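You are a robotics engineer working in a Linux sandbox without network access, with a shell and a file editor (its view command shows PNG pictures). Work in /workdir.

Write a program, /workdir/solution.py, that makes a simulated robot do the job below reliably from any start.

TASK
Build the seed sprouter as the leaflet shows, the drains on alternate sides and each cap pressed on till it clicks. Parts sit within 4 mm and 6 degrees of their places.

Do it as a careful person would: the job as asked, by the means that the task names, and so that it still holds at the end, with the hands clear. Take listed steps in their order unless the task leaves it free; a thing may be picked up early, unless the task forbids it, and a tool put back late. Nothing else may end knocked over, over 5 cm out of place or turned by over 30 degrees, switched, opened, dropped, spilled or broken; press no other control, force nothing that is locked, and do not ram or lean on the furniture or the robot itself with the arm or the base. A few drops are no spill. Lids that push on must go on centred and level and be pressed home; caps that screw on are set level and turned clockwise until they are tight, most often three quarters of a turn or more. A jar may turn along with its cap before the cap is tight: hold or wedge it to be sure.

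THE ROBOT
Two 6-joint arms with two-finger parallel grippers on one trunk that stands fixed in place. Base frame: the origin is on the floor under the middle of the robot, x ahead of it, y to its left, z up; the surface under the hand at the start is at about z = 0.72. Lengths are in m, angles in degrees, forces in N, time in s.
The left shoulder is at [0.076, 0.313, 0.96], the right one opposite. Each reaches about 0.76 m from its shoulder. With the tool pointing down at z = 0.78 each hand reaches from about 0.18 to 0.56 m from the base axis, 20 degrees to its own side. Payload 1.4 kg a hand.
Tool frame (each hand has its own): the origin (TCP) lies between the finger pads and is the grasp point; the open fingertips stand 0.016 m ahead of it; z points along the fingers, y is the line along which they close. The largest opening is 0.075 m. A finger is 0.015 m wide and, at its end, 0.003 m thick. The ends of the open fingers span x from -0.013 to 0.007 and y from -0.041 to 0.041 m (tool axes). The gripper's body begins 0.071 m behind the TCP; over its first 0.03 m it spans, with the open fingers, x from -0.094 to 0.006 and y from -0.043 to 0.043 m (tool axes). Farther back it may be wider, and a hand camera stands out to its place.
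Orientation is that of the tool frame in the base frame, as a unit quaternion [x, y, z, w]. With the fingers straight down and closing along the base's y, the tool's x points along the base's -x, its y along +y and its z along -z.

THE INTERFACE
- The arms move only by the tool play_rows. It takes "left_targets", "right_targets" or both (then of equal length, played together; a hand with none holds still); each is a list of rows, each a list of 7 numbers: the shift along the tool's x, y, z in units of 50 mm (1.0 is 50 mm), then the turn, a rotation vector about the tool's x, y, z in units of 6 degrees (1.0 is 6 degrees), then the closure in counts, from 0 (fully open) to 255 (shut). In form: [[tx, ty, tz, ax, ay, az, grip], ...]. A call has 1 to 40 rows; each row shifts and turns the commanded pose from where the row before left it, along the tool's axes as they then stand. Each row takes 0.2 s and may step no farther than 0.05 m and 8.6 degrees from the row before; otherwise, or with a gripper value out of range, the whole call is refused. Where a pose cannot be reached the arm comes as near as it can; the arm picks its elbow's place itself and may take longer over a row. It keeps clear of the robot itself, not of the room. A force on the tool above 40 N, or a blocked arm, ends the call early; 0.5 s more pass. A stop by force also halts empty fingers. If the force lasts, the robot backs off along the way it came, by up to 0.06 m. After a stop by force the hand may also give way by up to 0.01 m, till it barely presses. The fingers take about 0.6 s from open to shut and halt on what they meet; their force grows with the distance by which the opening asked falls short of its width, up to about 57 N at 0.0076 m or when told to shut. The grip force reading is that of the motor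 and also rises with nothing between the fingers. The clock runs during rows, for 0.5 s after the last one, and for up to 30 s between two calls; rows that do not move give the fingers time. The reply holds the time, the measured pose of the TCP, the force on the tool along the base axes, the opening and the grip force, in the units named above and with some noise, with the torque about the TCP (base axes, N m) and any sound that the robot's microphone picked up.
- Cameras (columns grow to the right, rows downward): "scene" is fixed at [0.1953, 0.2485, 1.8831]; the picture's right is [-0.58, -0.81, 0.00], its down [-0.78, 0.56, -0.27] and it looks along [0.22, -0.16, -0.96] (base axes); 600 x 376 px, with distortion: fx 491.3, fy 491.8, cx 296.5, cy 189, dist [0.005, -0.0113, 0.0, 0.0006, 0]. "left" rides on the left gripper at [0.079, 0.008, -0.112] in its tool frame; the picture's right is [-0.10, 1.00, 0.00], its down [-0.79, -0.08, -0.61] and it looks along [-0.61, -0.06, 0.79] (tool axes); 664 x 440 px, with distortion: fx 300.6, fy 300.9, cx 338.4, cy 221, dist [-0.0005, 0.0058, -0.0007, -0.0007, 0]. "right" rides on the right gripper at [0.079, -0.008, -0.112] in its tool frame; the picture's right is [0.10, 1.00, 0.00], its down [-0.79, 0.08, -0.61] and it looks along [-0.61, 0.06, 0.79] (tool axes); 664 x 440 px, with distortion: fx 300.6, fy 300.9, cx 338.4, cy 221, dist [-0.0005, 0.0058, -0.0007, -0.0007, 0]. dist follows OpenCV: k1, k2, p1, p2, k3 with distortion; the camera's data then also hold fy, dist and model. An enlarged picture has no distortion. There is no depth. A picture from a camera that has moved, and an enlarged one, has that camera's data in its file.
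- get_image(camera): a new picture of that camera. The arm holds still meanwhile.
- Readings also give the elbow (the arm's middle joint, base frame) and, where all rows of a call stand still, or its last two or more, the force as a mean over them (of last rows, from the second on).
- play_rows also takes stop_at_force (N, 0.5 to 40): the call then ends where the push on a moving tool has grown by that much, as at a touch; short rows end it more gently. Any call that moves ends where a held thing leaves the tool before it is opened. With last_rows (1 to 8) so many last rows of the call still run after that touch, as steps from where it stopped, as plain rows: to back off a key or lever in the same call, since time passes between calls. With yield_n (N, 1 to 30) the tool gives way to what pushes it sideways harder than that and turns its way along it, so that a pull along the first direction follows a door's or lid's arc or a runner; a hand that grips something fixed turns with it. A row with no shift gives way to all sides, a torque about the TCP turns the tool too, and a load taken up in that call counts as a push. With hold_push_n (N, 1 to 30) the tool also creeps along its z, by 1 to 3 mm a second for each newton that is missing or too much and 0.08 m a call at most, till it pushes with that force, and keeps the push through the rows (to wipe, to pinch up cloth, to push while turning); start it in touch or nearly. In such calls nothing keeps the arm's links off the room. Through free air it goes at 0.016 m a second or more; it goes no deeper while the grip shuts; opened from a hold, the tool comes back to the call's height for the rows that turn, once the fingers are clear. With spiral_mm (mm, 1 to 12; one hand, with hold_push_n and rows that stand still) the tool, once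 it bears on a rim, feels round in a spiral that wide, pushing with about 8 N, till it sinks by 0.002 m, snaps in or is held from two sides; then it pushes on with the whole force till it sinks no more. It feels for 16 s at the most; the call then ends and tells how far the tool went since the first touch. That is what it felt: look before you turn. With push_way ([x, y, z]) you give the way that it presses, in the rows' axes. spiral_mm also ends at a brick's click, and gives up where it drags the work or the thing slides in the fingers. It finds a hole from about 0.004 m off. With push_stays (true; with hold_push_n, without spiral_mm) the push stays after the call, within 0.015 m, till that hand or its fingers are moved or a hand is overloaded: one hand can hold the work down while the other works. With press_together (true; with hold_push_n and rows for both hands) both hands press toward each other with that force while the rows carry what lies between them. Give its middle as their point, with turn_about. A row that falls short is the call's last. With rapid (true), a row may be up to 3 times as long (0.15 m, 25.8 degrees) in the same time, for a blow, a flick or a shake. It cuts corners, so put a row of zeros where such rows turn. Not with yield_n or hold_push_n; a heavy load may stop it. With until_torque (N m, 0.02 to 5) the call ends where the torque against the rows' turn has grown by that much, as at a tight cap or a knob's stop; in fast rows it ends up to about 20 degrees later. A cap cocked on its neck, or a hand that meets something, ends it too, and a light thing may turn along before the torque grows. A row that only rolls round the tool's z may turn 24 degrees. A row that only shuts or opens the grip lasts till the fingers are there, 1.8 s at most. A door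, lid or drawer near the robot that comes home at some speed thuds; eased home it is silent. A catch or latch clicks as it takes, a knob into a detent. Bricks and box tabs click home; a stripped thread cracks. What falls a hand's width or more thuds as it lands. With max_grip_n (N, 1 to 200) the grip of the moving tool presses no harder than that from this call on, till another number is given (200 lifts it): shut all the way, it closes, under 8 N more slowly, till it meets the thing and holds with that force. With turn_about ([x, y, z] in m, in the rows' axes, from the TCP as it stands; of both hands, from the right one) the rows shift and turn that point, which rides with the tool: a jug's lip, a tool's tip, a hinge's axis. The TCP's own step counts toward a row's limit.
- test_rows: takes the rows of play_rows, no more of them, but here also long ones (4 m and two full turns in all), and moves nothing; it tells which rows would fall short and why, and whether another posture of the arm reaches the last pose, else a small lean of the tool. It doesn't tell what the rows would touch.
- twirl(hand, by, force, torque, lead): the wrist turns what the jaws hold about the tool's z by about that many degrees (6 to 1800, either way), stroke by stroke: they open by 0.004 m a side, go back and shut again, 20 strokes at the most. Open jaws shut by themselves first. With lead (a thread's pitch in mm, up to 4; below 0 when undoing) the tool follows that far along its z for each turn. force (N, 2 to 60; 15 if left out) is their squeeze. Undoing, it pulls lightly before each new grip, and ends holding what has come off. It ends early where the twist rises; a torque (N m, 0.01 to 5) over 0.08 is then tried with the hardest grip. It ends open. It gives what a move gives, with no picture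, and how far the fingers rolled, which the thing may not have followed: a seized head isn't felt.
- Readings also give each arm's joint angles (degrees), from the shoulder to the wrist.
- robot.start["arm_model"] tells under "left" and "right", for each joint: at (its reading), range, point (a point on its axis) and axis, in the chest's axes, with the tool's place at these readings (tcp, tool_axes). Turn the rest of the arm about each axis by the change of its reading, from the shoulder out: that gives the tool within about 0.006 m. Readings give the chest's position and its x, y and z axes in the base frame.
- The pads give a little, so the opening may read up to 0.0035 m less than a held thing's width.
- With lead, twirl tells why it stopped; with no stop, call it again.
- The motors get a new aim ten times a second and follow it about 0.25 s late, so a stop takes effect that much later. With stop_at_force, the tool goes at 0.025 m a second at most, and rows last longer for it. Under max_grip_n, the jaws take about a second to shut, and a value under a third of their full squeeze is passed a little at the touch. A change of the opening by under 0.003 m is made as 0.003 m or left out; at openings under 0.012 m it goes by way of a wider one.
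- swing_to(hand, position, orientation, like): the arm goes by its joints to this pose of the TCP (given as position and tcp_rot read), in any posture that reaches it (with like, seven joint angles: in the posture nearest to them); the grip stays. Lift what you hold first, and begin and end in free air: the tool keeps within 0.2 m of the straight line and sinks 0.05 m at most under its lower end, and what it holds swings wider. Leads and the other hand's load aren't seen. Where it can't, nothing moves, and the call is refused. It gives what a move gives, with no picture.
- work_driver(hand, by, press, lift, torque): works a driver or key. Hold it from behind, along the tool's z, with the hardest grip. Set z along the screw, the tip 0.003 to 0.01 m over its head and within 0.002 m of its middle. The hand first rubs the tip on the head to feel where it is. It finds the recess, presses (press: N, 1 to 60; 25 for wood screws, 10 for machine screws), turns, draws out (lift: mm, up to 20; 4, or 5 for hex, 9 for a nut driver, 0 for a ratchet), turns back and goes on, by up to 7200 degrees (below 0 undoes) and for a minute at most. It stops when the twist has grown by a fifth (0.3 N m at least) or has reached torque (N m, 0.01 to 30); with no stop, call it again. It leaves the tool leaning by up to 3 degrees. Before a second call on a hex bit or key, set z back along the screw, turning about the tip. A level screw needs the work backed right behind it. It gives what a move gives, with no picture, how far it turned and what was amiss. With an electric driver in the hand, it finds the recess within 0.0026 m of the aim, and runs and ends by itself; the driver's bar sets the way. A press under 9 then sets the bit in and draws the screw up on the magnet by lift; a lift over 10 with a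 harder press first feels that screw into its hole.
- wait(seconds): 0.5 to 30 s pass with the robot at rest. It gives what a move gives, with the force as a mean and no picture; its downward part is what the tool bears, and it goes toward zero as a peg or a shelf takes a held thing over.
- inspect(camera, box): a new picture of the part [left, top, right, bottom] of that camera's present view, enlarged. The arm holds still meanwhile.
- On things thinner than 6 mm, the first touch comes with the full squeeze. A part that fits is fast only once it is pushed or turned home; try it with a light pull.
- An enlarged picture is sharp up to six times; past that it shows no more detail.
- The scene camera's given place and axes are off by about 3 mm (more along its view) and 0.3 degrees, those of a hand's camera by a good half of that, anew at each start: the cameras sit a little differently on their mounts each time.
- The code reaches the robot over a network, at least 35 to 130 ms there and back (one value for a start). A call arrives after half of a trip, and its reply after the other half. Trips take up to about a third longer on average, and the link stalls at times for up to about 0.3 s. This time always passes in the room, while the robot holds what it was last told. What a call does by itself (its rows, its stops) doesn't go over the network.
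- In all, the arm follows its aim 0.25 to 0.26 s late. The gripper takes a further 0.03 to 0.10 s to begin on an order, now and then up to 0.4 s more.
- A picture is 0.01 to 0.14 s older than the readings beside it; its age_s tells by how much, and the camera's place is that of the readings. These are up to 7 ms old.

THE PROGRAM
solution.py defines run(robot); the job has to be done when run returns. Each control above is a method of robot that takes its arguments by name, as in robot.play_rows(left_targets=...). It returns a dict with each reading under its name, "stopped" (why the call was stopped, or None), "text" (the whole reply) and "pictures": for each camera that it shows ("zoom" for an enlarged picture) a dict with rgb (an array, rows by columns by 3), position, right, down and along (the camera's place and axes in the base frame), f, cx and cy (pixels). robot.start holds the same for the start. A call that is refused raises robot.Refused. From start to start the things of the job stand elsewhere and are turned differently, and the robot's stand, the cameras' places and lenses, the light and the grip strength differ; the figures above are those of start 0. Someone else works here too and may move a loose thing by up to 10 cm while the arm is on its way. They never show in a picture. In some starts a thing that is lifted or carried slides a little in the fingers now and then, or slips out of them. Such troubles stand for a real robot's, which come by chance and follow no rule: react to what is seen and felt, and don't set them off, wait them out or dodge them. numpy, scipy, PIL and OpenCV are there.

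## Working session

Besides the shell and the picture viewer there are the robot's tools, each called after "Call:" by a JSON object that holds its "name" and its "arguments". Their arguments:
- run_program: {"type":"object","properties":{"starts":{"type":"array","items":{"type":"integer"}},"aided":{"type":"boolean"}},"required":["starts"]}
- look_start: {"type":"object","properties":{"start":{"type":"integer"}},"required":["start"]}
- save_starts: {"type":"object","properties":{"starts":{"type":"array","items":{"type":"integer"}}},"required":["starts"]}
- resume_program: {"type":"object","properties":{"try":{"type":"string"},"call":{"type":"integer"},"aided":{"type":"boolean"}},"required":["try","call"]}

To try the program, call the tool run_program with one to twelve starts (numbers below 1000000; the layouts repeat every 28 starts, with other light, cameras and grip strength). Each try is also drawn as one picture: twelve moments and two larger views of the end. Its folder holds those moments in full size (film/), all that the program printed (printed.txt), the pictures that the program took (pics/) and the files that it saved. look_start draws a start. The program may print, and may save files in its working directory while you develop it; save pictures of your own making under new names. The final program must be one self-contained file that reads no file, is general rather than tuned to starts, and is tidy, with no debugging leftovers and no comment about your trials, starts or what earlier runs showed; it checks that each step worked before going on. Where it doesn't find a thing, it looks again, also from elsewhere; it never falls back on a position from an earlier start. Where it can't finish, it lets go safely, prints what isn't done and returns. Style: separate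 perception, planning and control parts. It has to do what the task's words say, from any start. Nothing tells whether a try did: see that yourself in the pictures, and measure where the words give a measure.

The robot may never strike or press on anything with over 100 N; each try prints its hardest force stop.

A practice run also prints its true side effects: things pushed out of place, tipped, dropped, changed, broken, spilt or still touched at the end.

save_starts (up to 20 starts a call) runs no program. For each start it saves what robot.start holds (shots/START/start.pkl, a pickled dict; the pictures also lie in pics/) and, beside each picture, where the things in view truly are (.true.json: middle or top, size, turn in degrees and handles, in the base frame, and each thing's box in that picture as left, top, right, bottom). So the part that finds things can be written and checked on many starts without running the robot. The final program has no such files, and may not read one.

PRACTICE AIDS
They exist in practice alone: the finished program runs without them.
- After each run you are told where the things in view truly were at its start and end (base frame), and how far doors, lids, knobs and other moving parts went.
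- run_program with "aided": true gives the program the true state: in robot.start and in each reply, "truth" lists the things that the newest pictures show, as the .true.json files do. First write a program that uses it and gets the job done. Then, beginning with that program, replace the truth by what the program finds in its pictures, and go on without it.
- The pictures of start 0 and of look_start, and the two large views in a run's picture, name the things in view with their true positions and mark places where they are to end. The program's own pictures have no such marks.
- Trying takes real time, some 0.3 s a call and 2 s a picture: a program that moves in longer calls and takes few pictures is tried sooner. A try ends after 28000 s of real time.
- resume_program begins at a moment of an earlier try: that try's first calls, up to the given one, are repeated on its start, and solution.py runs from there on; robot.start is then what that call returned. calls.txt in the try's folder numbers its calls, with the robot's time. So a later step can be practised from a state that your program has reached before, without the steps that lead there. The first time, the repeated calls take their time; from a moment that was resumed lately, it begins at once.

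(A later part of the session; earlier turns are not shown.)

```bash
cd /workdir && cat dev/p4_world.py
```

```text
class Part:
    """One part. Its frame is in the base frame, or in the tool frame while a hand holds it."""

    def __init__(self, shape, frame, states):
        self.shape, self.frame, self.states = shape, frame, states
        self.hand, self.built = None, False
        self.picked_at = frame[:3, 3]


def arm_doubt():
    """The covariance of an arm's joint offsets and of its base's step.

    The wrist's offsets are the large ones. Each comes with a step of the base that makes up for
    it at the fingertips, as long as these point down.
    """
    ways = np.diag(np.r_[np.array([0.3, 0.5, 0.6, 4.0, 1.8, 2.6]) * DEG, np.array([3, 2.5, 3]) * MM, np.array([0.3, 0.5, 0.15]) * DEG])
    ways[6:9, 3:6] = np.array([[15.8, 0, 0], [0, 2.3, -1.5], [-2.6, 0, 0]]) * MM
    ways[0, 4] = 0.5 * DEG
    return ways @ ways.T


class World:
    """A Kalman filter over the parts' poses and over how far the hands and cameras are from their readings.

    An arm's error is made of offsets of its joints, a step of its base, and a sway of the tool that
    fades and is drawn anew as the arm moves. Each camera sits a little off its given mount.
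    """

    SAG = np.r_[0, 0.8 * DEG, np.zeros(6), -2 * MM, 0, -0.8 * DEG, 0]
    SWAY = spread(1.3 * MM, 0.35 * DEG)
    SWAY_FADES = 45 * DEG
    PINCHED = spread((MM, 0.3 * MM, MM), (0.5 * DEG, DEG, 0.5 * DEG))
    FIT_FLAW = spread(0.25 * MM, 0.15 * DEG)
    FIT_TRUST = 0.3

    def __init__(self, start):
        self.doubt = np.zeros((0, 0))
        self.arm_states = {hand: self._grow(block_diag(arm_doubt(), self.SWAY)) for hand in HANDS}
        self.mount_states = {hand: self._grow(spread(1.5 * MM, 0.2 * DEG)) for hand in HANDS}
        self.mount_states["scene"] = self._grow(spread(4 * MM, 0.3 * DEG))
        self.error = np.zeros(len(self.doubt))
        for hand in HANDS:
            self.error[self.arm_states[hand][:12]] = self.SAG
        self.parts, self.fixtures, self.read, self.opening, self.force = [], [], {}, {}, {}
        self.note(start)
        self.lens = {camera: Picture(data, camera) for camera, data in start["pictures"].items()}
        self.given_mount = {camera: inverse(self.read.get(camera, pose())) @ lens.read_pose for camera, lens in self.lens.items()}

    def _grow(self, doubt):
        self.doubt = block_diag(self.doubt, doubt) if len(self.doubt) else doubt
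        return np.arange(len(self.doubt) - len(doubt), len(self.doubt))

    def _remap(self, states, rows, noise):
        """Replaces these states by linear combinations of all states, plus noise."""
        change = np.eye(len(self.doubt))
        change[states] = rows
        self.doubt = change @ self.doubt @ change.T
        self.doubt[np.ix_(states, states)] += noise

    def _rows(self, states, block):
        rows = np.zeros((6, len(self.doubt)))
        rows[:, states] = block
        return rows

    def note(self, reply):
        """Takes in the readings of a reply."""
        self.time = reply["time_s"]
        for hand in HANDS:
            read = pose(Rotation.from_quat(reply[hand + "_tcp_rot"]).as_matrix(), reply[hand + "_position"])
            moved = length(self.joints(hand) - ARMS[hand].solve(read)) if hand in self.read else 0.0
            if moved > 0.3 * DEG:
                kept, sway = math.exp(-moved / self.SWAY_FADES), self.arm_states[hand][12:]
                self.error[sway] *= kept
                self._remap(sway, self._rows(sway, kept * np.eye(6)), (1 - kept ** 2) * self.SWAY)
            self.read[hand], self.opening[hand] = read, reply[hand + "_opening"]
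            self.force[hand] = np.array(reply[hand + "_force"])

    def joints(self, hand):
        return ARMS[hand].solve(self.read[hand])

    def _arm_error(self, hand):
        """The joints' offsets, and the frames that act before and after the arm's model."""
        offsets, footing, sway = self.error[self.arm_states[hand]].reshape(3, 6)
        base = pose(None, ARMS[hand].base)
        return offsets, nudged(base, footing) @ inverse(base), nudged(pose(), sway)

    def tools_at(self, hand, joints):
        """Where the tool truly is at these readings of the joints."""
        offsets, before, after = self._arm_error(hand)
        return before @ ARMS[hand].chain(joints + offsets)[0] @ after

    def links_at(self, hand, joints):
        """Where the balls that cover the links truly are at these readings of the joints."""
        offsets, before, _ = self._arm_error(hand)
        return apply(before, ARMS[hand].balls(joints + offsets))

    def joints_for(self, hand, tools):
        """The readings of the joints at which the tool is truly at these poses."""
        offsets, before, after = self._arm_error(hand)
        return ARMS[hand].solve(inverse(before) @ tools @ inverse(after)) - offsets

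    def reading_for(self, hand, tool):
        """The reading of the tool's pose at which it is truly at this one."""
        return ARMS[hand].chain(self.joints_for(hand, tool))[0]

    def tool(self, hand):
        return self.tools_at(hand, self.joints(hand))

    def mount(self, camera):
        return nudged(self.given_mount[camera], self.error[self.mount_states[camera]])

    def _carrier(self, camera):
        return self.tool(camera) if camera in HANDS else pose()

    def camera_pose(self, camera):
        return self._carrier(camera) @ self.mount(camera)

    def frame(self, part):
        return self.tool(part.hand) @ part.frame if part.hand else part.frame

    def bodies(self, without=()):
        return [(part.shape, self.frame(part)) for part in self.parts if part not in without] + self.fixtures

    def loose(self, shape=None):
        return [part for part in self.parts if not part.built and not part.hand and shape in (None, part.shape)]

    def held(self, hand):
        return next((part for part in self.parts if part.hand == hand), None)

    def dish(self):
        return next(part for part in self.parts if part.shape is DISH)

    def summit(self):
        """The stack's top layer, or None before it is begun."""
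        layers = [part for part in self.parts if part.built and part.shape in (DISH, LID, *TRAYS)]
        return max(layers, key=lambda part: part.frame[2, 3], default=None)

    def levels(self):
        """The heights at which a fallen part may rest: the table, and the floors and rims of loose parts and of the stack."""
        feet = [TABLE] + [part.frame[2, 3] for part in [self.summit()] if part]
        return [TABLE] + [foot + height * MM for foot in feet for height in (FLOOR, RIM)]

    def slots(self):
        """The frames at which a divider may stand: in the holder's empty slots, and in the top seed tray."""
        frames = [part.frame @ upright(slot * MM, 0, 8 * MM) for part in self.loose() if part.shape in HOLDERS
                  for slot in HOLDER_SLOTS if slot not in part.shape.slots]
        return frames + [part.frame @ upright(0, 0, FLOOR * MM) for part in [self.summit()] if part and part.shape is SEED_TRAY]

    def lengthwise(self, divider, slack):
        """The slack made wider along a divider's length, or made nil that way if it stands between the top tray's walls."""
        way, tray = np.r_[divider.frame[:3, 1], 0, 0, 0], self.summit()
        if tray and length((self.frame(divider) - tray.frame)[:3, 3] - FLOOR * MM * UP) < 28 * MM and divider.shape is DIVIDER:
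            across = np.eye(6) - np.outer(way, way)
            return across @ slack @ across
        return slack + np.outer(way, way) * (7 * MM) ** 2

    def mask(self, picture, tools=None):
        """Marks what the arms hide in the picture, where they are or with their tools at the given poses."""
        for hand in HANDS:
            tool = (tools or {}).get(hand, self.tool(hand))
            picture.hide([apply(tool, hull) for hull in gripper_hulls(self.opening[hand])],
                         (1.5 if hand == picture.camera else 2) * MM)
            if hand != picture.camera:
                picture.hide(link_hulls(self.links_at(hand, self.joints_for(hand, tool))), (10 if picture.camera in HANDS else 32) * MM)
        return picture

    def view(self, camera):
        """What the camera should show now."""
        return self.mask(self.lens[camera].moved(self.camera_pose(camera)))

    def adopt(self, camera, data):
        """Makes a picture of a camera's reply."""
        picture = Picture(data, camera)
        if camera in HANDS:
            self.read[camera] = picture.read_pose @ inverse(self.given_mount[camera])
        picture.pose = self.camera_pose(camera)
        return self.mask(picture)

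    def review(self, picture):
        """Corrects the pose of an earlier picture by all that has been learnt of its camera since."""
        camera = picture.camera
        read = picture.read_pose @ inverse(self.given_mount[camera])
        picture.pose = (self.tools_at(camera, ARMS[camera].solve(read)) if camera in HANDS else read) @ self.mount(camera)
        return picture

    def _tool_rows(self, hand, point):
        """How the states move a point that rides on a hand."""
        arm, tool = ARMS[hand], self.tool(hand)
        by_joints = arm.jacobian(self.joints(hand) + self._arm_error(hand)[0])
        at_tool = np.hstack([by_joints, lever(arm.base, tool[:3, 3]), axes_of(tool)])
        return self._rows(self.arm_states[hand], lever(tool[:3, 3], point) @ at_tool)

    def _camera_rows(self, camera, point):
        """How the states move a point that rides on a camera."""
        rows = self._rows(self.mount_states[camera], lever(self.camera_pose(camera)[:3, 3], point) @ axes_of(self._carrier(camera)))
        return rows + self._tool_rows(camera, point) if camera in HANDS else rows

    def _part_rows(self, part):
        if not part.hand:
            return self._rows(part.states, np.eye(6))
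        return self._rows(part.states, axes_of(self.tool(part.hand))) + self._tool_rows(part.hand, self.frame(part)[:3, 3])

    def _seen_rows(self, camera, part):
        return self._part_rows(part) - self._camera_rows(camera, self.frame(part)[:3, 3])

    def camera_doubt(self, camera, point):
        rows = self._camera_rows(camera, point)
        return rows @ self.doubt @ rows.T

    def seen_doubt(self, camera, part, slack=None):
        """The covariance of the part's pose as this camera sees it, were it loosened by the slack."""
        rows = self._seen_rows(camera, part)
        doubt = rows @ self.doubt @ rows.T + self.FIT_FLAW
        return doubt if slack is None else doubt + rows[:, part.states] @ slack @ rows[:, part.states].T

    def vagueness(self, camera, part):
        """How far, in the least known direction, the part may be from where this camera expects it."""
        return math.sqrt(np.linalg.eigvalsh(self.seen_doubt(camera, part)[:3, :3])[-1])

    def absorb(self, picture, part, fit):
        """Corrects all states by a fit of this part in this picture, in two rounds since the first step may be long."""
        total = np.zeros(len(self.doubt))
        for _ in range(2):
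            moved = self.camera_pose(picture.camera) @ inverse(picture.pose)
            rows, turn = self._seen_rows(picture.camera, part), axes_of(moved)
            information = self.FIT_TRUST * turn @ fit.information @ turn.T
            pull = self.FIT_TRUST * turn @ fit.pull + information @ (step_between(self.frame(part), moved @ fit.guess) + rows @ total)
            gain = self.doubt @ rows.T @ np.linalg.inv(np.eye(6) + information @ self.seen_doubt(picture.camera, part))
            change, total = gain @ pull - total, gain @ pull
            self.error += change[:len(self.error)]
            for other in self.parts:
                other.frame = nudged(other.frame, change[other.states])
        self.doubt -= gain @ information @ rows @ self.doubt
        self.doubt = (self.doubt + self.doubt.T) / 2
        picture.pose = self.camera_pose(picture.camera)

    def add(self, shape, frame, doubt):
        self.parts.append(Part(shape, frame, self._grow(doubt)))
        return self.parts[-1]

    def loosen(self, part, doubt, fellows=()):
        """The part may have moved by this much, and these others along with it."""
        states = np.unique([each.states for each in (part, *fellows)])
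        self.doubt[np.ix_(states, states)] += np.tile(doubt, (len(states) // 6,) * 2)

    def reset(self, part, frame, doubt):
        """Forgets what was known of the part's pose."""
        part.frame = frame
        self._remap(part.states, 0.0, doubt)

    def hand_over(self, part, hand):
        """From now on the part rides on this hand, or with None stands in the room, where it is now."""
        frame, rows = self.frame(part), self._part_rows(part)
        if hand:
            part.picked_at = frame[:3, 3]
            rows = axes_of(self.tool(hand)).T @ (rows - self._tool_rows(hand, frame[:3, 3]))
            frame = inverse(self.tool(hand)) @ frame
        part.hand, part.frame = hand, frame
        self._remap(part.states, rows, 0.0)

    def pinch(self, part, hand, grasp):
        """The hand has shut on the part near this grasp, and so has centred it and laid it flat to the pads."""
        self.hand_over(part, hand)
        ideal = inverse(grasp)
        spin = np.outer(ideal[:3, 2], ideal[:3, 2]) * (part.shape is LID)
        to_part = lever(PADS, ideal[:3, 3])
        kept = to_part @ block_diag(np.diag([1.0, 0.0, 1.0]), np.diag([0.0, 1.0, 0.0]) + spin) @ np.linalg.inv(to_part)
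        part.frame = nudged(ideal, kept @ step_between(ideal, part.frame))
        noise = self.PINCHED + block_diag(np.zeros((3, 3)), spin * (2 * DEG) ** 2)
        self._remap(part.states, self._rows(part.states, kept), to_part @ noise @ to_part.T)


def slide(part, scale=1.0):
    """How far a held part may have slid between the pads."""
    to_part = lever(PADS, part.frame[:3, 3])
    return to_part @ spread((3 * MM, 0.3 * MM, 3 * MM), (0.4 * DEG, 5 * DEG, 0.4 * DEG)) @ to_part.T * scale ** 2


def on_table(shape, shift, turn):
    """The doubt about a part that stands level, if it may be shifted and turned by this much."""
    return spread((shift, shift, 0.15 * MM), (0.1 * DEG, 0.1 * DEG, turn if shape.period else 0.1 * DEG))


def nudge(part):
    """How far a part may have been pushed, or if it is held, have slid."""
    if part.hand:
        return slide(part)
    return spread(3 * MM, 2 * DEG) if tilt_of(part.frame) > 3 * DEG else on_table(part.shape, 3 * MM, 2 * DEG)


def shown_share(picture, shape, frame, others=()):
    """The share of the part's main edges, of those facing the camera, that the picture should show."""
    eye = apply(inverse(frame), picture.eye)
    points, _, kinds = shape.edges(eye)
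    facing = (kinds[~shape.hides(points, eye)] == MAIN).sum()
    return (visible_edges(picture, shape, frame, others)[2] == MAIN).sum() / max(facing, 1)


class Eyes:
    """Takes pictures, finds parts in them and keeps the world up to date."""

    FEWEST, FEWEST_TO_MOVE = 16, 36
    SURE = 0.62
    ASKEW = spread(3 * MM, (4 * DEG, 4 * DEG, DEG))

    def __init__(self, robot, world):
        self.robot, self.world = robot, world
        self.album = collections.deque(maxlen=12)

    def picture(self, camera):
        return self.world.adopt(camera, self.robot.get_image(camera=camera)["pictures"][camera])

    def close_up(self, camera, points, margin):
        """An enlarged picture round these points, as far as they are in view."""
        view = self.world.view(camera)
        size = np.array([view.width, view.height], float)
        pixels = view.project(points)
        pad = margin * view.focal[0] / length(points.mean(0) - view.eye)
        low, high = np.clip(pixels.min(0) - pad, 0, size), np.clip(pixels.max(0) + pad, 0, size)
        half = size / 2 * np.clip(((high - low) / size).max(), 1 / 6, 1)
        if half[0] > 0.45 * size[0]:
            return self.picture(camera)
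        middle = np.clip((low + high) / 2, half, size - half)
        box = [int(round(value)) for value in np.r_[middle - half, middle + half]]
        return self.world.adopt(camera, self.robot.inspect(camera=camera, box=box)["pictures"]["zoom"])

    def fit(self, picture, part, slack=None, least=0.5):
        """Fits a known part. Tells whether it was there, or None if the picture leaves that open.

        Slack is how far the part may have been displaced; it counts only if the picture speaks for it.
        With less than the least share of its main edges found, the part is not there.
        """
        world = self.world
        frame, others = world.frame(part), world.bodies(without=[part])
        fit = fit_widely(picture, part.shape, frame, 2 * world.seen_doubt(picture.camera, part), others)
        fewest = self.FEWEST if part.shape in CAPS else self.FEWEST_TO_MOVE
        if slack is not None and fit.seen >= fewest and fit.score < 0.9:
            slack = world.lengthwise(part, slack) if part.shape in DIVIDERS else slack
            wider = fit_widely(picture, part.shape, frame, 2 * world.seen_doubt(picture.camera, part, slack), others)
            if wider.seen >= fewest and wider.main >= self.SURE and wider.score > fit.score + 0.08:
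                world.loosen(part, slack)
                fit = wider
        if fit.seen >= self.FEWEST and fit.main >= self.SURE:
            world.absorb(picture, part, fit)
            return True
        barred = part.shape in CAPS and not part.hand and shown_share(picture, part.shape, frame, others) < 0.6
        return None if fit.seen < fewest or fit.main >= least or barred else False

    def look(self, camera, part, slack=None, least=0.5):
        """Measures the part in an enlarged picture. Tells what fit tells."""
        world = self.world
        points, _, kinds = visible_edges(world.view(camera), part.shape, world.frame(part), world.bodies(without=[part]))
        if (kinds == MAIN).sum() < self.FEWEST:
            return None
        sway = np.sqrt(np.diag(world.seen_doubt(camera, part, slack))[:3]).max()
        return self.fit(self.close_up(camera, points, 5 * MM + 2.5 * sway), part, slack, least)

    def compare(self, camera, part, base):
        """Measures a held part and the base under it in one picture, the better shown first. Tells what fit tells of each."""
        world, slacks = self.world, {part: slide(part), base: nudge(base)}
        picture = self.close_up(camera, np.vstack([apply(world.frame(each), each.shape.corners) for each in slacks]), 8 * MM)
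        order = sorted(slacks, key=lambda each: -shown_share(picture, each.shape, world.frame(each), world.bodies(without=[each])))
        found = {each: self.fit(picture, each, slacks[each]) for each in order}
        return found[part], found[base]

    def follow(self, camera, top):
        """Seeks the stack's top part round its last place, and moves all built parts with it. Tells whether it was found."""
        world, picture = self.world, self.picture(camera)
        stack = [part for part in world.parts if part.built or part is top]
        height = FLOOR * MM if top.shape is LID else top.shape.size[2]
        for _, frame in TopView(picture, top.frame[2, 3] + height).rectangles(64 * MM, 64 * MM, 8):
            turn = wrap(yaw_of(frame) - yaw_of(top.frame), 90 * DEG)
            guess = upright(*frame[:2, 3], top.frame[2, 3], yaw_of(top.frame) + turn)
            fit = fit_edges(picture, top.shape, guess, spread(5 * MM, (DEG, DEG, 3 * DEG)), world.bodies(without=stack))
            if length((guess - top.frame)[:3, 3]) < 0.14 and fit.seen >= 60 and fit.main > 0.75 and fit.minor > 0.45:
                change = levelled(fit.frame, 0.0) @ inverse(levelled(top.frame, 0.0))
                for part in stack:
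                    part.frame = change @ part.frame
                    world.loosen(part, nudge(part))
                return True
        return False

    def in_view(self, camera, part):
        """Whether the camera should see enough of a standing part to tell if it is there."""
        return self._well_shown(self.world.view(camera), part.shape, part.frame, [part], 0.4)

    def scan(self, camera, wanted, fallen=False):
        """Looks over all that the camera shows for the wanted shapes. Adds the parts that it finds, and gives their shapes.

        Known parts come first, since they tell where the camera truly is. Fallen parts may lie any
        way round, and on other parts.
        """
        world, view, found = self.world, self.world.view(camera), []
        known = [part for part in world.parts if part.shape not in CAPS and self._well_shown(view, part.shape, world.frame(part), [part])]
        for part in sorted(known, key=lambda part: length(world.frame(part)[:3, 3] - view.eye))[:2]:
            self.look(camera, part)
        picture, levels = self.picture(camera), world.levels() if fallen else [TABLE]
        self.album.append(picture)
        masks, shapes = colour_masks(picture), {FLAT_DIVIDER if shape is DIVIDER else shape for shape in wanted}
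        sightings = [Sighting(DIVIDER, picture.project(slot[:3, 3]), slot[2, 3], 0.0, yaw_of(slot)) for slot in world.slots()]
        if FLAT_DIVIDER in shapes:
            sightings += streak_sightings(picture, masks, [part.frame for part in world.loose() + [world.summit()] if part and part.shape in TRAYS])
        for sighting in sightings + rectangle_sightings(picture, masks, shapes, levels) + cap_sightings(picture, masks, shapes, levels):
            shape = kind_of(sighting.shape)
            if found.count(shape) < wanted.count(shape) and self._confirm(picture, sighting, fallen):
                found.append(shape)
        return found

    def find_fixtures(self):
        """Finds the tall things round the parts in the pictures of the last scans, so that the arms can keep clear of them."""
        world = self.world
        pictures, world.fixtures = [world.review(picture) for picture in self.album], []
        for shape, *search in FIXTURES:
            frame = find_fixture(pictures, shape, *search, world.bodies())
            world.fixtures += [(shape, frame)] * (frame is not None)

    def _well_shown(self, picture, shape, frame, without=(), share=0.62):
        way = frame[:3, 3] - picture.eye
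        return -way[2] > 0.42 * length(way) and shown_share(picture, shape, frame, self.world.bodies(without)) > share

    def _confirm(self, picture, sighting, fallen):
        """Checks a sighting, first in its own picture and then in an enlarged one, and adds the part."""
        world, shape, others = self.world, sighting.shape, self.world.bodies()
        picture.pose = world.camera_pose(picture.camera)
        guesses = [sighting.frame(picture)] + [sighting.frame(picture, turn) for turn in mishap_turns(shape) if fallen]
        place = guesses[0][:3, 3]
        unsure, ray = world.camera_doubt(picture.camera, place), (place - picture.eye) / (place - picture.eye)[2]
        if self._taken(shape, guesses[0], math.sqrt(unsure[0, 0] + unsure[1, 1])) or not self._well_shown(picture, shape, guesses[0]):
            return False
        doubt = 2 * block_diag(np.outer(ray, ray) * (unsure[2, 2] + (sighting.level > TABLE) * (1.5 * MM) ** 2), unsure[3:5, 3:5], 0.0)
        doubt += spread((4 * MM, 4 * MM, 0.5 * MM), (0.2 * DEG, 0.2 * DEG, 3 * DEG))
        if shape not in CAPS:
            rough = self._best_fit(picture, shape, guesses, doubt, fallen)
            if not rough or rough.main < 0.45 + 0.15 * fallen:
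                return False
            doubt += (tilt_of(rough.frame) > 2 * DEG) * self.ASKEW
            guesses, doubt = [rough.frame], np.linalg.inv(0.03 * rough.information + np.linalg.inv(doubt))
        close = self.close_up(picture.camera, apply(guesses[0], shape.corners), 10 * MM)
        fit = self._best_fit(close, shape, guesses, doubt, fallen)
        if fit and shape in TRAYS:
            fit = fit_drain(close, shape, fit.frame, others)
        if not fit or not convincing(close, shape, fit, others, fallen):
            return False
        if fallen and (fit.frame[2, 3] > TABLE + 4 * MM or tilt_of(fit.frame) > 3 * DEG):
            part = world.add(shape, fit.frame, spread((60 * MM, 60 * MM, 4 * MM), (4 * DEG, 4 * DEG, 20 * DEG)))
        else:
            part = world.add(shape, levelled(fit.frame, TABLE), on_table(shape, 60 * MM, 20 * DEG))
        world.absorb(close, part, fit)
        return True

    def _best_fit(self, picture, shape, guesses, doubt, fallen):
        """The best fit from these guesses that leaves the part in a possible place, or None. Later guesses have to fit clearly better."""
        best, bound = None, 0.0
        for index, guess in enumerate(guesses):
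            if bound < 0.93 and (not fallen or self._rests(shape, guess, 8 * MM)):
                wide = doubt + bool(index) * (spread(MM, (0, 0, 10 * DEG)) if shape in CAPS else self.ASKEW)
                fit = fit_widely(picture, shape, guess, wide, self.world.bodies()) if shape in DIVIDERS \
                    else fit_edges(picture, shape, guess, wide, self.world.bodies())
                score = fit.score + 0.07 * (not index)
                if score > bound and not self._taken(shape, fit.frame) and (not fallen or self._rests(shape, fit.frame, 3 * MM)):
                    best, bound = fit, score
        return best

    def _taken(self, shape, frame, doubt=0.0):
        """Whether a known part of the same kind or size is at this place."""
        for other, other_frame in self.world.bodies():
            apart = apply(other_frame, other.middle) - apply(frame, shape.middle)
            alike = other is shape or min(other.size[:2].min(), shape.size[:2].min()) > 100 * MM
            if alike and abs(apart[2]) < max(0.3 * (shape.size[2] + other.size[2]), 8 * MM) \
                    and length(apart[:2]) < 0.3 * (shape.size[0] + other.size[0]) + (2 * doubt if other is shape else 0):
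                return True
        return False

    def _rests(self, shape, frame, leeway):
        """Whether a part could rest there, give or take the leeway: something bears it, and it goes through nothing."""
        if shape is DIVIDER:
            return tilt_of(frame) < 16 * DEG
        bodies = self.world.bodies()
        heights = np.linspace(leeway + 2 * MM, -leeway - 2 * MM - shape.points[:, 2].min(), 8)
        touches = gaps(apply(frame, shape.points) + heights[:, None, None] * UP, bodies) < 1.5 * MM
        core = shape.middle + (shape.points - shape.middle) * np.clip(1 - 4 * leeway / shape.size, 0.3, 1)
        return (touches.any(0) & ~touches[0]).any() and gaps(apply(frame, core) + leeway * UP, bodies).min() > 0
```

```bash
cd /workdir && cat dev/t6.py; cat dev/s13.py; cat tr.sh; cat ov.sh
```

```text
from s7 import *
from replay import Replay
LAY=layouts()
def surveyed_world(run):
    w=World(Replay(run).start); parts,fx,err=pickle.load(open(f'/workdir/tmp/world_{run}.pkl','rb'))
    w.error[:]=err
    for n,s,F in parts: w.add(shp(n,s),F,spread(MM,DEG))
    w.fixtures=[({f[0].name:f[0] for f in FIXTURES}[n],G) for n,G in fx]
    return w
def put(w,h,T): w.read[h]=w.reading_for(h,T)
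REST={h:viewpoint(h,*PARKED) for h in HANDS}
def simulate(run,w,F,dish):
    t0=time.time(); P=Planner(w); P.mark_ground(); top=w.loose(DISH)[0]; top.built=True; near={}
    def go(h,T,tag):
        r=P.route(h,T)
        if r is None: out.append('NOROUTE-'+tag)
        else:
            pts,room=P.cloud(h,ARMS[h].solve(r),w.opening[h],w.held(h),stride=3)
            for name,f in [('leaflet',lambda Q,d:wedge(F,Q))]+list(ROOM.items()):
                near[name]=min(near.get(name,(1e9,)),((f(pts,dish)-room).min()/MM,len(out)))
        put(w,h,T)
    for h in HANDS: put(w,h,REST[h]); w.opening[h]=0.0
    out=[]; later=[(TOWER,top.frame)]+w.fixtures
    def move(p,c,heights=0.07):
        h=c.hand; w.opening[h]=grasps_of(p.shape).approach; go(h,shifted(p.frame@c.grasp,0.07*UP),'pick')
        p.hand=h; p.frame=inverse(c.grasp); w.opening[h]=grasps_of(p.shape).width; go(h,shifted(c.seat.frame@c.grasp,c.seat.entry*UP),'carry')
    def done(p,c):
        h=c.hand; put(w,h,shifted(c.seat.frame@c.grasp,c.seat.heights[-1]*UP)); p.hand=None; p.frame=c.seat.frame
        go(other_hand(h),REST[other_hand(h)],'park'); w.opening[h]=0; go(h,REST[h],'park')
    lean=lambda c: round(math.acos(-c.grasp[2,2])/DEG)
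    for sh,side in LEAFLET:
        for p in w.loose():
            if p.shape.colour!='wood' and not P.within_reach(p.shape,p.frame,later):
                c=P.rescue(p,later); tag='rescue'
                if c: move(p,c); done(p,c)
                elif p.shape in (LID,*CAPS):
                    c=P.drag(p,later); tag='drag'
                    if c: go(c.hand,shifted(p.frame@c.grasp,0.07*UP),'drag'); p.frame=c.seat.frame; put(w,c.hand,shifted(p.frame@c.grasp,0.07*UP)); go(c.hand,REST[c.hand],'park')
                out.append('[%s %s %s]'%(tag,p.shape.name[:3],c and '%.1f/%d'%(c.cost,lean(c))))
        seat=seat_on(top,sh,side); src,c=P.fetch(sh,seat); tag=''
        if not c: out.append('FAIL-'+sh.name[:3]); continue
        p=src.part
        if src.rest: p.shape=src.rest; p=w.add(sh,p.frame@src.offset,spread(MM,DEG))
        if c.seat.base is None:
            tag='R%.1f/%d:'%(c.cost,lean(c)); move(p,c); done(p,c); c=P.carry(sh,p.frame,seat,w.bodies([p]))
        move(p,c); o=other_hand(c.hand); Lk=P.lookout(o,p,c.seat)
        if Lk is not None: go(o,Lk,'look')
        done(p,c); p.built=True
        if sh in (LID,*TRAYS): top=p
        out.append(('%s%s%.0f/%d'%(tag,sh.name[:2],c.cost,lean(c)) if c.cost>4 or tag else '.')+(' NOLOOK' if Lk is None else ''))
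    print(run[9:],' '.join(out),'|',' '.join('%s %.0f@%d'%(k,*v) for k,v in near.items() if v[0]<30),'%.0fs'%(time.time()-t0),flush=True)
if __name__=='__main__':
    for run in sys.argv[1:]: simulate(run,surveyed_world(run),*LAY[int(run.split('start')[1])%28])
from s7 import *
# gap of travel moves to the stack and loose parts, by the bodies of the nearest fit record
def check(run,show=8*MM,calls=()):
    R=records(run); plays={n:(k,r) for n,k,r in pickle.loads(zlib.decompress(open(f'/workdir/runs/{run}/plays.bin','rb').read()))[0]}; ns=np.array([r.n for r in R]); out=[]
    for n,h,P,room in paths(run):
        k,r=plays[n]; rows=np.array(k[h+'_targets'])
        if length(rows[:,:3].sum(0))*50<100 or not (ns<n).any(): continue
        rec=R[np.flatnonzero(ns<n)[-1]]; bodies=[(s,F) for s,F in rec.others+[(rec.shape,rec.frame)] if tilt_of(F)<0.1]
        dish=[F for s,F in bodies if s is DISH]
        if not dish: continue
        stack=[(s,F) for s,F in bodies if s in (DISH,LID,*TRAYS) and length((F-dish[0])[:2,3])<0.012 and abs(((F[2,3]-TABLE)/MM-39+17)%35-17)<5]
        if not stack: continue
        g=(gaps(P,stack,table=False)-room).min(1); f=r[h+'_force']
        if g[2:].min()<show or f[2]>9 or n in calls: out.append('%d%s gap %.0f@%d/%d (ends %.0f %.0f) Fz %.0f'%(n,h[0],g.min()/MM,g.argmin(),len(g),g[0]/MM,g[-1]/MM,f[2]))
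        if n in calls: print(np.round(g/MM))
    print(run,'; '.join(out),flush=True)
if __name__=='__main__':
    check('030_start70',calls=(612,))
    for run in sys.argv[1:]: check(run)
#!/bin/bash
# tr.sh run [from to]: trace; without a range only the headlines
f=/workdir/runs/$1/trace.txt
if [ -z "$2" ]; then grep -E "TAKE|DRAG|PLUMB|DONE|MISHAP|PRESSED|lowered|END|jaws|Error|TEXT|lookout none|SURVEY|Trace" $f | cut -c1-170
else awk -v a=$2 -v b=$3 '$1>=a && $1<=b' $f | sed 's/  */ /g' | cut -c1-190; fi
#!/bin/bash
# overview of a run's trace after the survey
awk '/SURVEY/{f=1} f' runs/$1/trace.txt | grep -E '^ *[0-9]+ +[0-9.]+ [A-Z]' | grep -v SURVEY | awk -v a=${2:-0} -v b=${3:-99999} '$1>=a && $1<=b' | cut -c1-150
```

```bash
cd /workdir/dev && cat sub.py && cat lib.py && sed -n 1,200p p1_geometry.py
```

```text
def sub(f,pairs):
    s=open(f).read()
    for a,b in pairs:
        assert a in s,(f,a)
        s=s.replace(a,b)
    open(f,'w').write(s)
def between(f,a,b,new):
    s=open(f).read(); i=s.index(a); j=s.index(b,i+1) if b else len(s)
    open(f,'w').write(s[:i]+new+s[j:])
import glob as _g
for _f in sorted(_g.glob(__import__('os').environ.get('SRC','/workdir/dev')+'/p[0-9]*_*.py'))+['/workdir/dev/dbg.py','/workdir/dev/fits.py']:
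    exec(compile(open(_f).read(),_f,'exec'))
"""Builds the seed sprouter: dish, three seed trays, water tray, lid, dividers and caps.

The file has four parts. Geometry holds the parts' and the gripper's measures. Perception finds
the parts in pictures and fits their edges. Planning chooses grasps and paths. Control moves the
arms, checks each step and runs the job.
"""
import collections
import copy
import functools
import itertools
import math

import cv2
import numpy as np
from scipy.linalg import block_diag
from scipy.spatial import ConvexHull, cKDTree
from scipy.spatial.transform import Rotation

# ======================================================================================
# Geometry
# ======================================================================================

MM = 0.001
DEG = math.pi / 180
TABLE = 0.72
FAR = 80 * MM
HANDS = ("left", "right")
UP = np.array([0.0, 0.0, 1.0])


def rot(vector):
    return cv2.Rodrigues(np.array(vector, float))[0]


def rotvec(matrix):
    return Rotation.from_matrix(matrix).as_rotvec()


def rot_z(angle):
    c, s = math.cos(angle), math.sin(angle)
    return np.array([[c, -s, 0.0], [s, c, 0.0], [0.0, 0.0, 1.0]])


def rot_y(angle):
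    c, s = math.cos(angle), math.sin(angle)
    return np.array([[c, 0.0, s], [0.0, 1.0, 0.0], [-s, 0.0, c]])


def pose(turn=None, place=(0.0, 0.0, 0.0)):
    result = np.eye(4)
    if turn is not None:
        result[:3, :3] = turn
    result[:3, 3] = place
    return result


def inverse(frame):
    return pose(frame[:3, :3].T, -frame[:3, :3].T @ frame[:3, 3])


def apply(frame, points):
    """Points carried by a frame, or by each of an array of frames."""
    if frame.ndim == 2:
        return np.asarray(points, float) @ frame[:3, :3].T + frame[:3, 3]
    return points @ frame[:, :3, :3].transpose(0, 2, 1) + frame[:, None, :3, 3]


def shifted(frame, shift):
    result = frame.copy()
    result[..., :3, 3] += shift
    return result


def nudged(frame, step):
    """The frame after a step (shift, rotation vector) in base axes about its own origin."""
    return pose(rot(step[3:]) @ frame[:3, :3], frame[:3, 3] + step[:3])


def step_between(start, end):
    """The step for which nudged(start, step) is end."""
    return np.r_[end[:3, 3] - start[:3, 3], rotvec(end[:3, :3] @ start[:3, :3].T)]


def upright(x, y, z, yaw=0.0):
    return pose(rot_z(yaw), (x, y, z))


def yaw_of(frame):
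    return math.atan2(frame[1, 0] - frame[0, 1], frame[0, 0] + frame[1, 1])


def tilt_of(frame):
    return math.acos(min(1.0, max(-1.0, frame[2, 2])))


def toppled(frame):
    return tilt_of(frame) > 45 * DEG


def levelled(frame, z=None):
    return upright(frame[0, 3], frame[1, 3], frame[2, 3] if z is None else z, yaw_of(frame))


def rested(shape, turn, place):
    """The frame of a shape that is turned so, has its middle over the place and its lowest point at that height."""
    middle = turn @ shape.middle
    return pose(turn, np.array(place) - (middle[0], middle[1], (shape.corners @ turn[2]).min()))


def wrap(angle, period=2 * math.pi):
    return (angle + period / 2) % period - period / 2


def length(vector):
    return float(np.linalg.norm(vector))


def skew(v):
    return np.array([[0.0, -v[2], v[1]], [v[2], 0.0, -v[0]], [-v[1], v[0], 0.0]])


def tool_pose(place, heading, lean=0.0):
    """Fingers down, camera on the side opposite to the heading, tips leaning toward the heading."""
    return pose(rot_z(heading) @ rot_y(-lean) @ np.diag([-1.0, 1.0, -1.0]), place)


def spread(shift, turn):
    """Covariance of a step from its standard deviations (one number or three for each half)."""
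    return np.diag(np.r_[np.ones(3) * shift, np.ones(3) * turn] ** 2)


def lever(origin, point):
    """Turns a step of a body, taken about origin, into the same step taken about point."""
    result = np.eye(6)
    result[:3, 3:] = -skew(np.asarray(point) - origin)
    return result


def axes_of(frame):
    """Turns a step in the frame's axes into the same step in base axes."""
    return np.kron(np.eye(2), frame[:3, :3])


class Box:
    def __init__(self, low, high):
        self.low, self.high = np.array(low) * MM, np.array(high) * MM

    def crossing(self, points, ways):
        """Where along the rays they enter and leave the box."""
        ways = np.where(np.abs(ways) < 1e-9, 1e-9, ways)
        a, b = (self.low + 0.2 * MM - points) / ways, (self.high - 0.2 * MM - points) / ways
        return np.minimum(a, b).max(1), np.maximum(a, b).min(1)

    def distance(self, points):
        over = np.maximum(self.low - points, points - self.high)
        return np.linalg.norm(np.maximum(over, 0), axis=-1) + np.minimum(over.max(-1), 0)


class Cylinder:
    """Upright, with its axis at x = offset."""

    def __init__(self, radius, bottom, top, offset=0.0):
        self.radius, self.bottom, self.top = radius * MM, bottom * MM, top * MM
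        self.axis = np.array([offset * MM, 0.0])

    def crossing(self, points, ways):
        p, d = points[:, :2] - self.axis, ways[:, :2]
        a, b = (d * d).sum(1) + 1e-12, (p * d).sum(1)
        square = b * b - a * ((p * p).sum(1) - (self.radius - 0.2 * MM) ** 2)
        root = np.sqrt(np.maximum(square, 0))
        rise = np.where(np.abs(ways[:, 2]) < 1e-9, 1e-9, ways[:, 2])
        u, v = (self.bottom + 0.2 * MM - points[:, 2]) / rise, (self.top - 0.2 * MM - points[:, 2]) / rise
        return np.maximum((-b - root) / a, np.minimum(u, v)), np.minimum((-b + root) / a, np.maximum(u, v))

    def distance(self, points):
        out = np.linalg.norm(points[..., :2] - self.axis, axis=-1) - self.radius
        over = np.maximum(self.bottom - points[..., 2], points[..., 2] - self.top)
        return np.hypot(np.maximum(out, 0), np.maximum(over, 0)) + np.minimum(np.maximum(out, over), 0)


MAIN, MINOR, RING = 0, 1, 2


class Shape:
    """A part's solids and the edges that show in pictures. Measures in mm, origin under its middle.

    The period is the turn after which the part looks the same again; 0 for a round part. The berth
    is extra room that is kept round it.
    """

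    def __init__(self, name, colour, size, solids, period=360, berth=0):
        self.name, self.colour, self.solids = name, colour, solids
        self.period, self.berth = period * DEG, berth * MM
        self.size = np.array(size) * MM
        self.middle = np.array([0.0, 0.0, self.size[2] / 2])
        self.corners = np.array(list(itertools.product((-0.5, 0.5), (-0.5, 0.5), (0, 1)))) * self.size
        self.points, self.tangents, self.kinds = np.zeros((0, 3)), np.zeros((0, 3)), np.zeros(0, int)
        self.outlines = []

    def add(self, points, tangents, kind):
```

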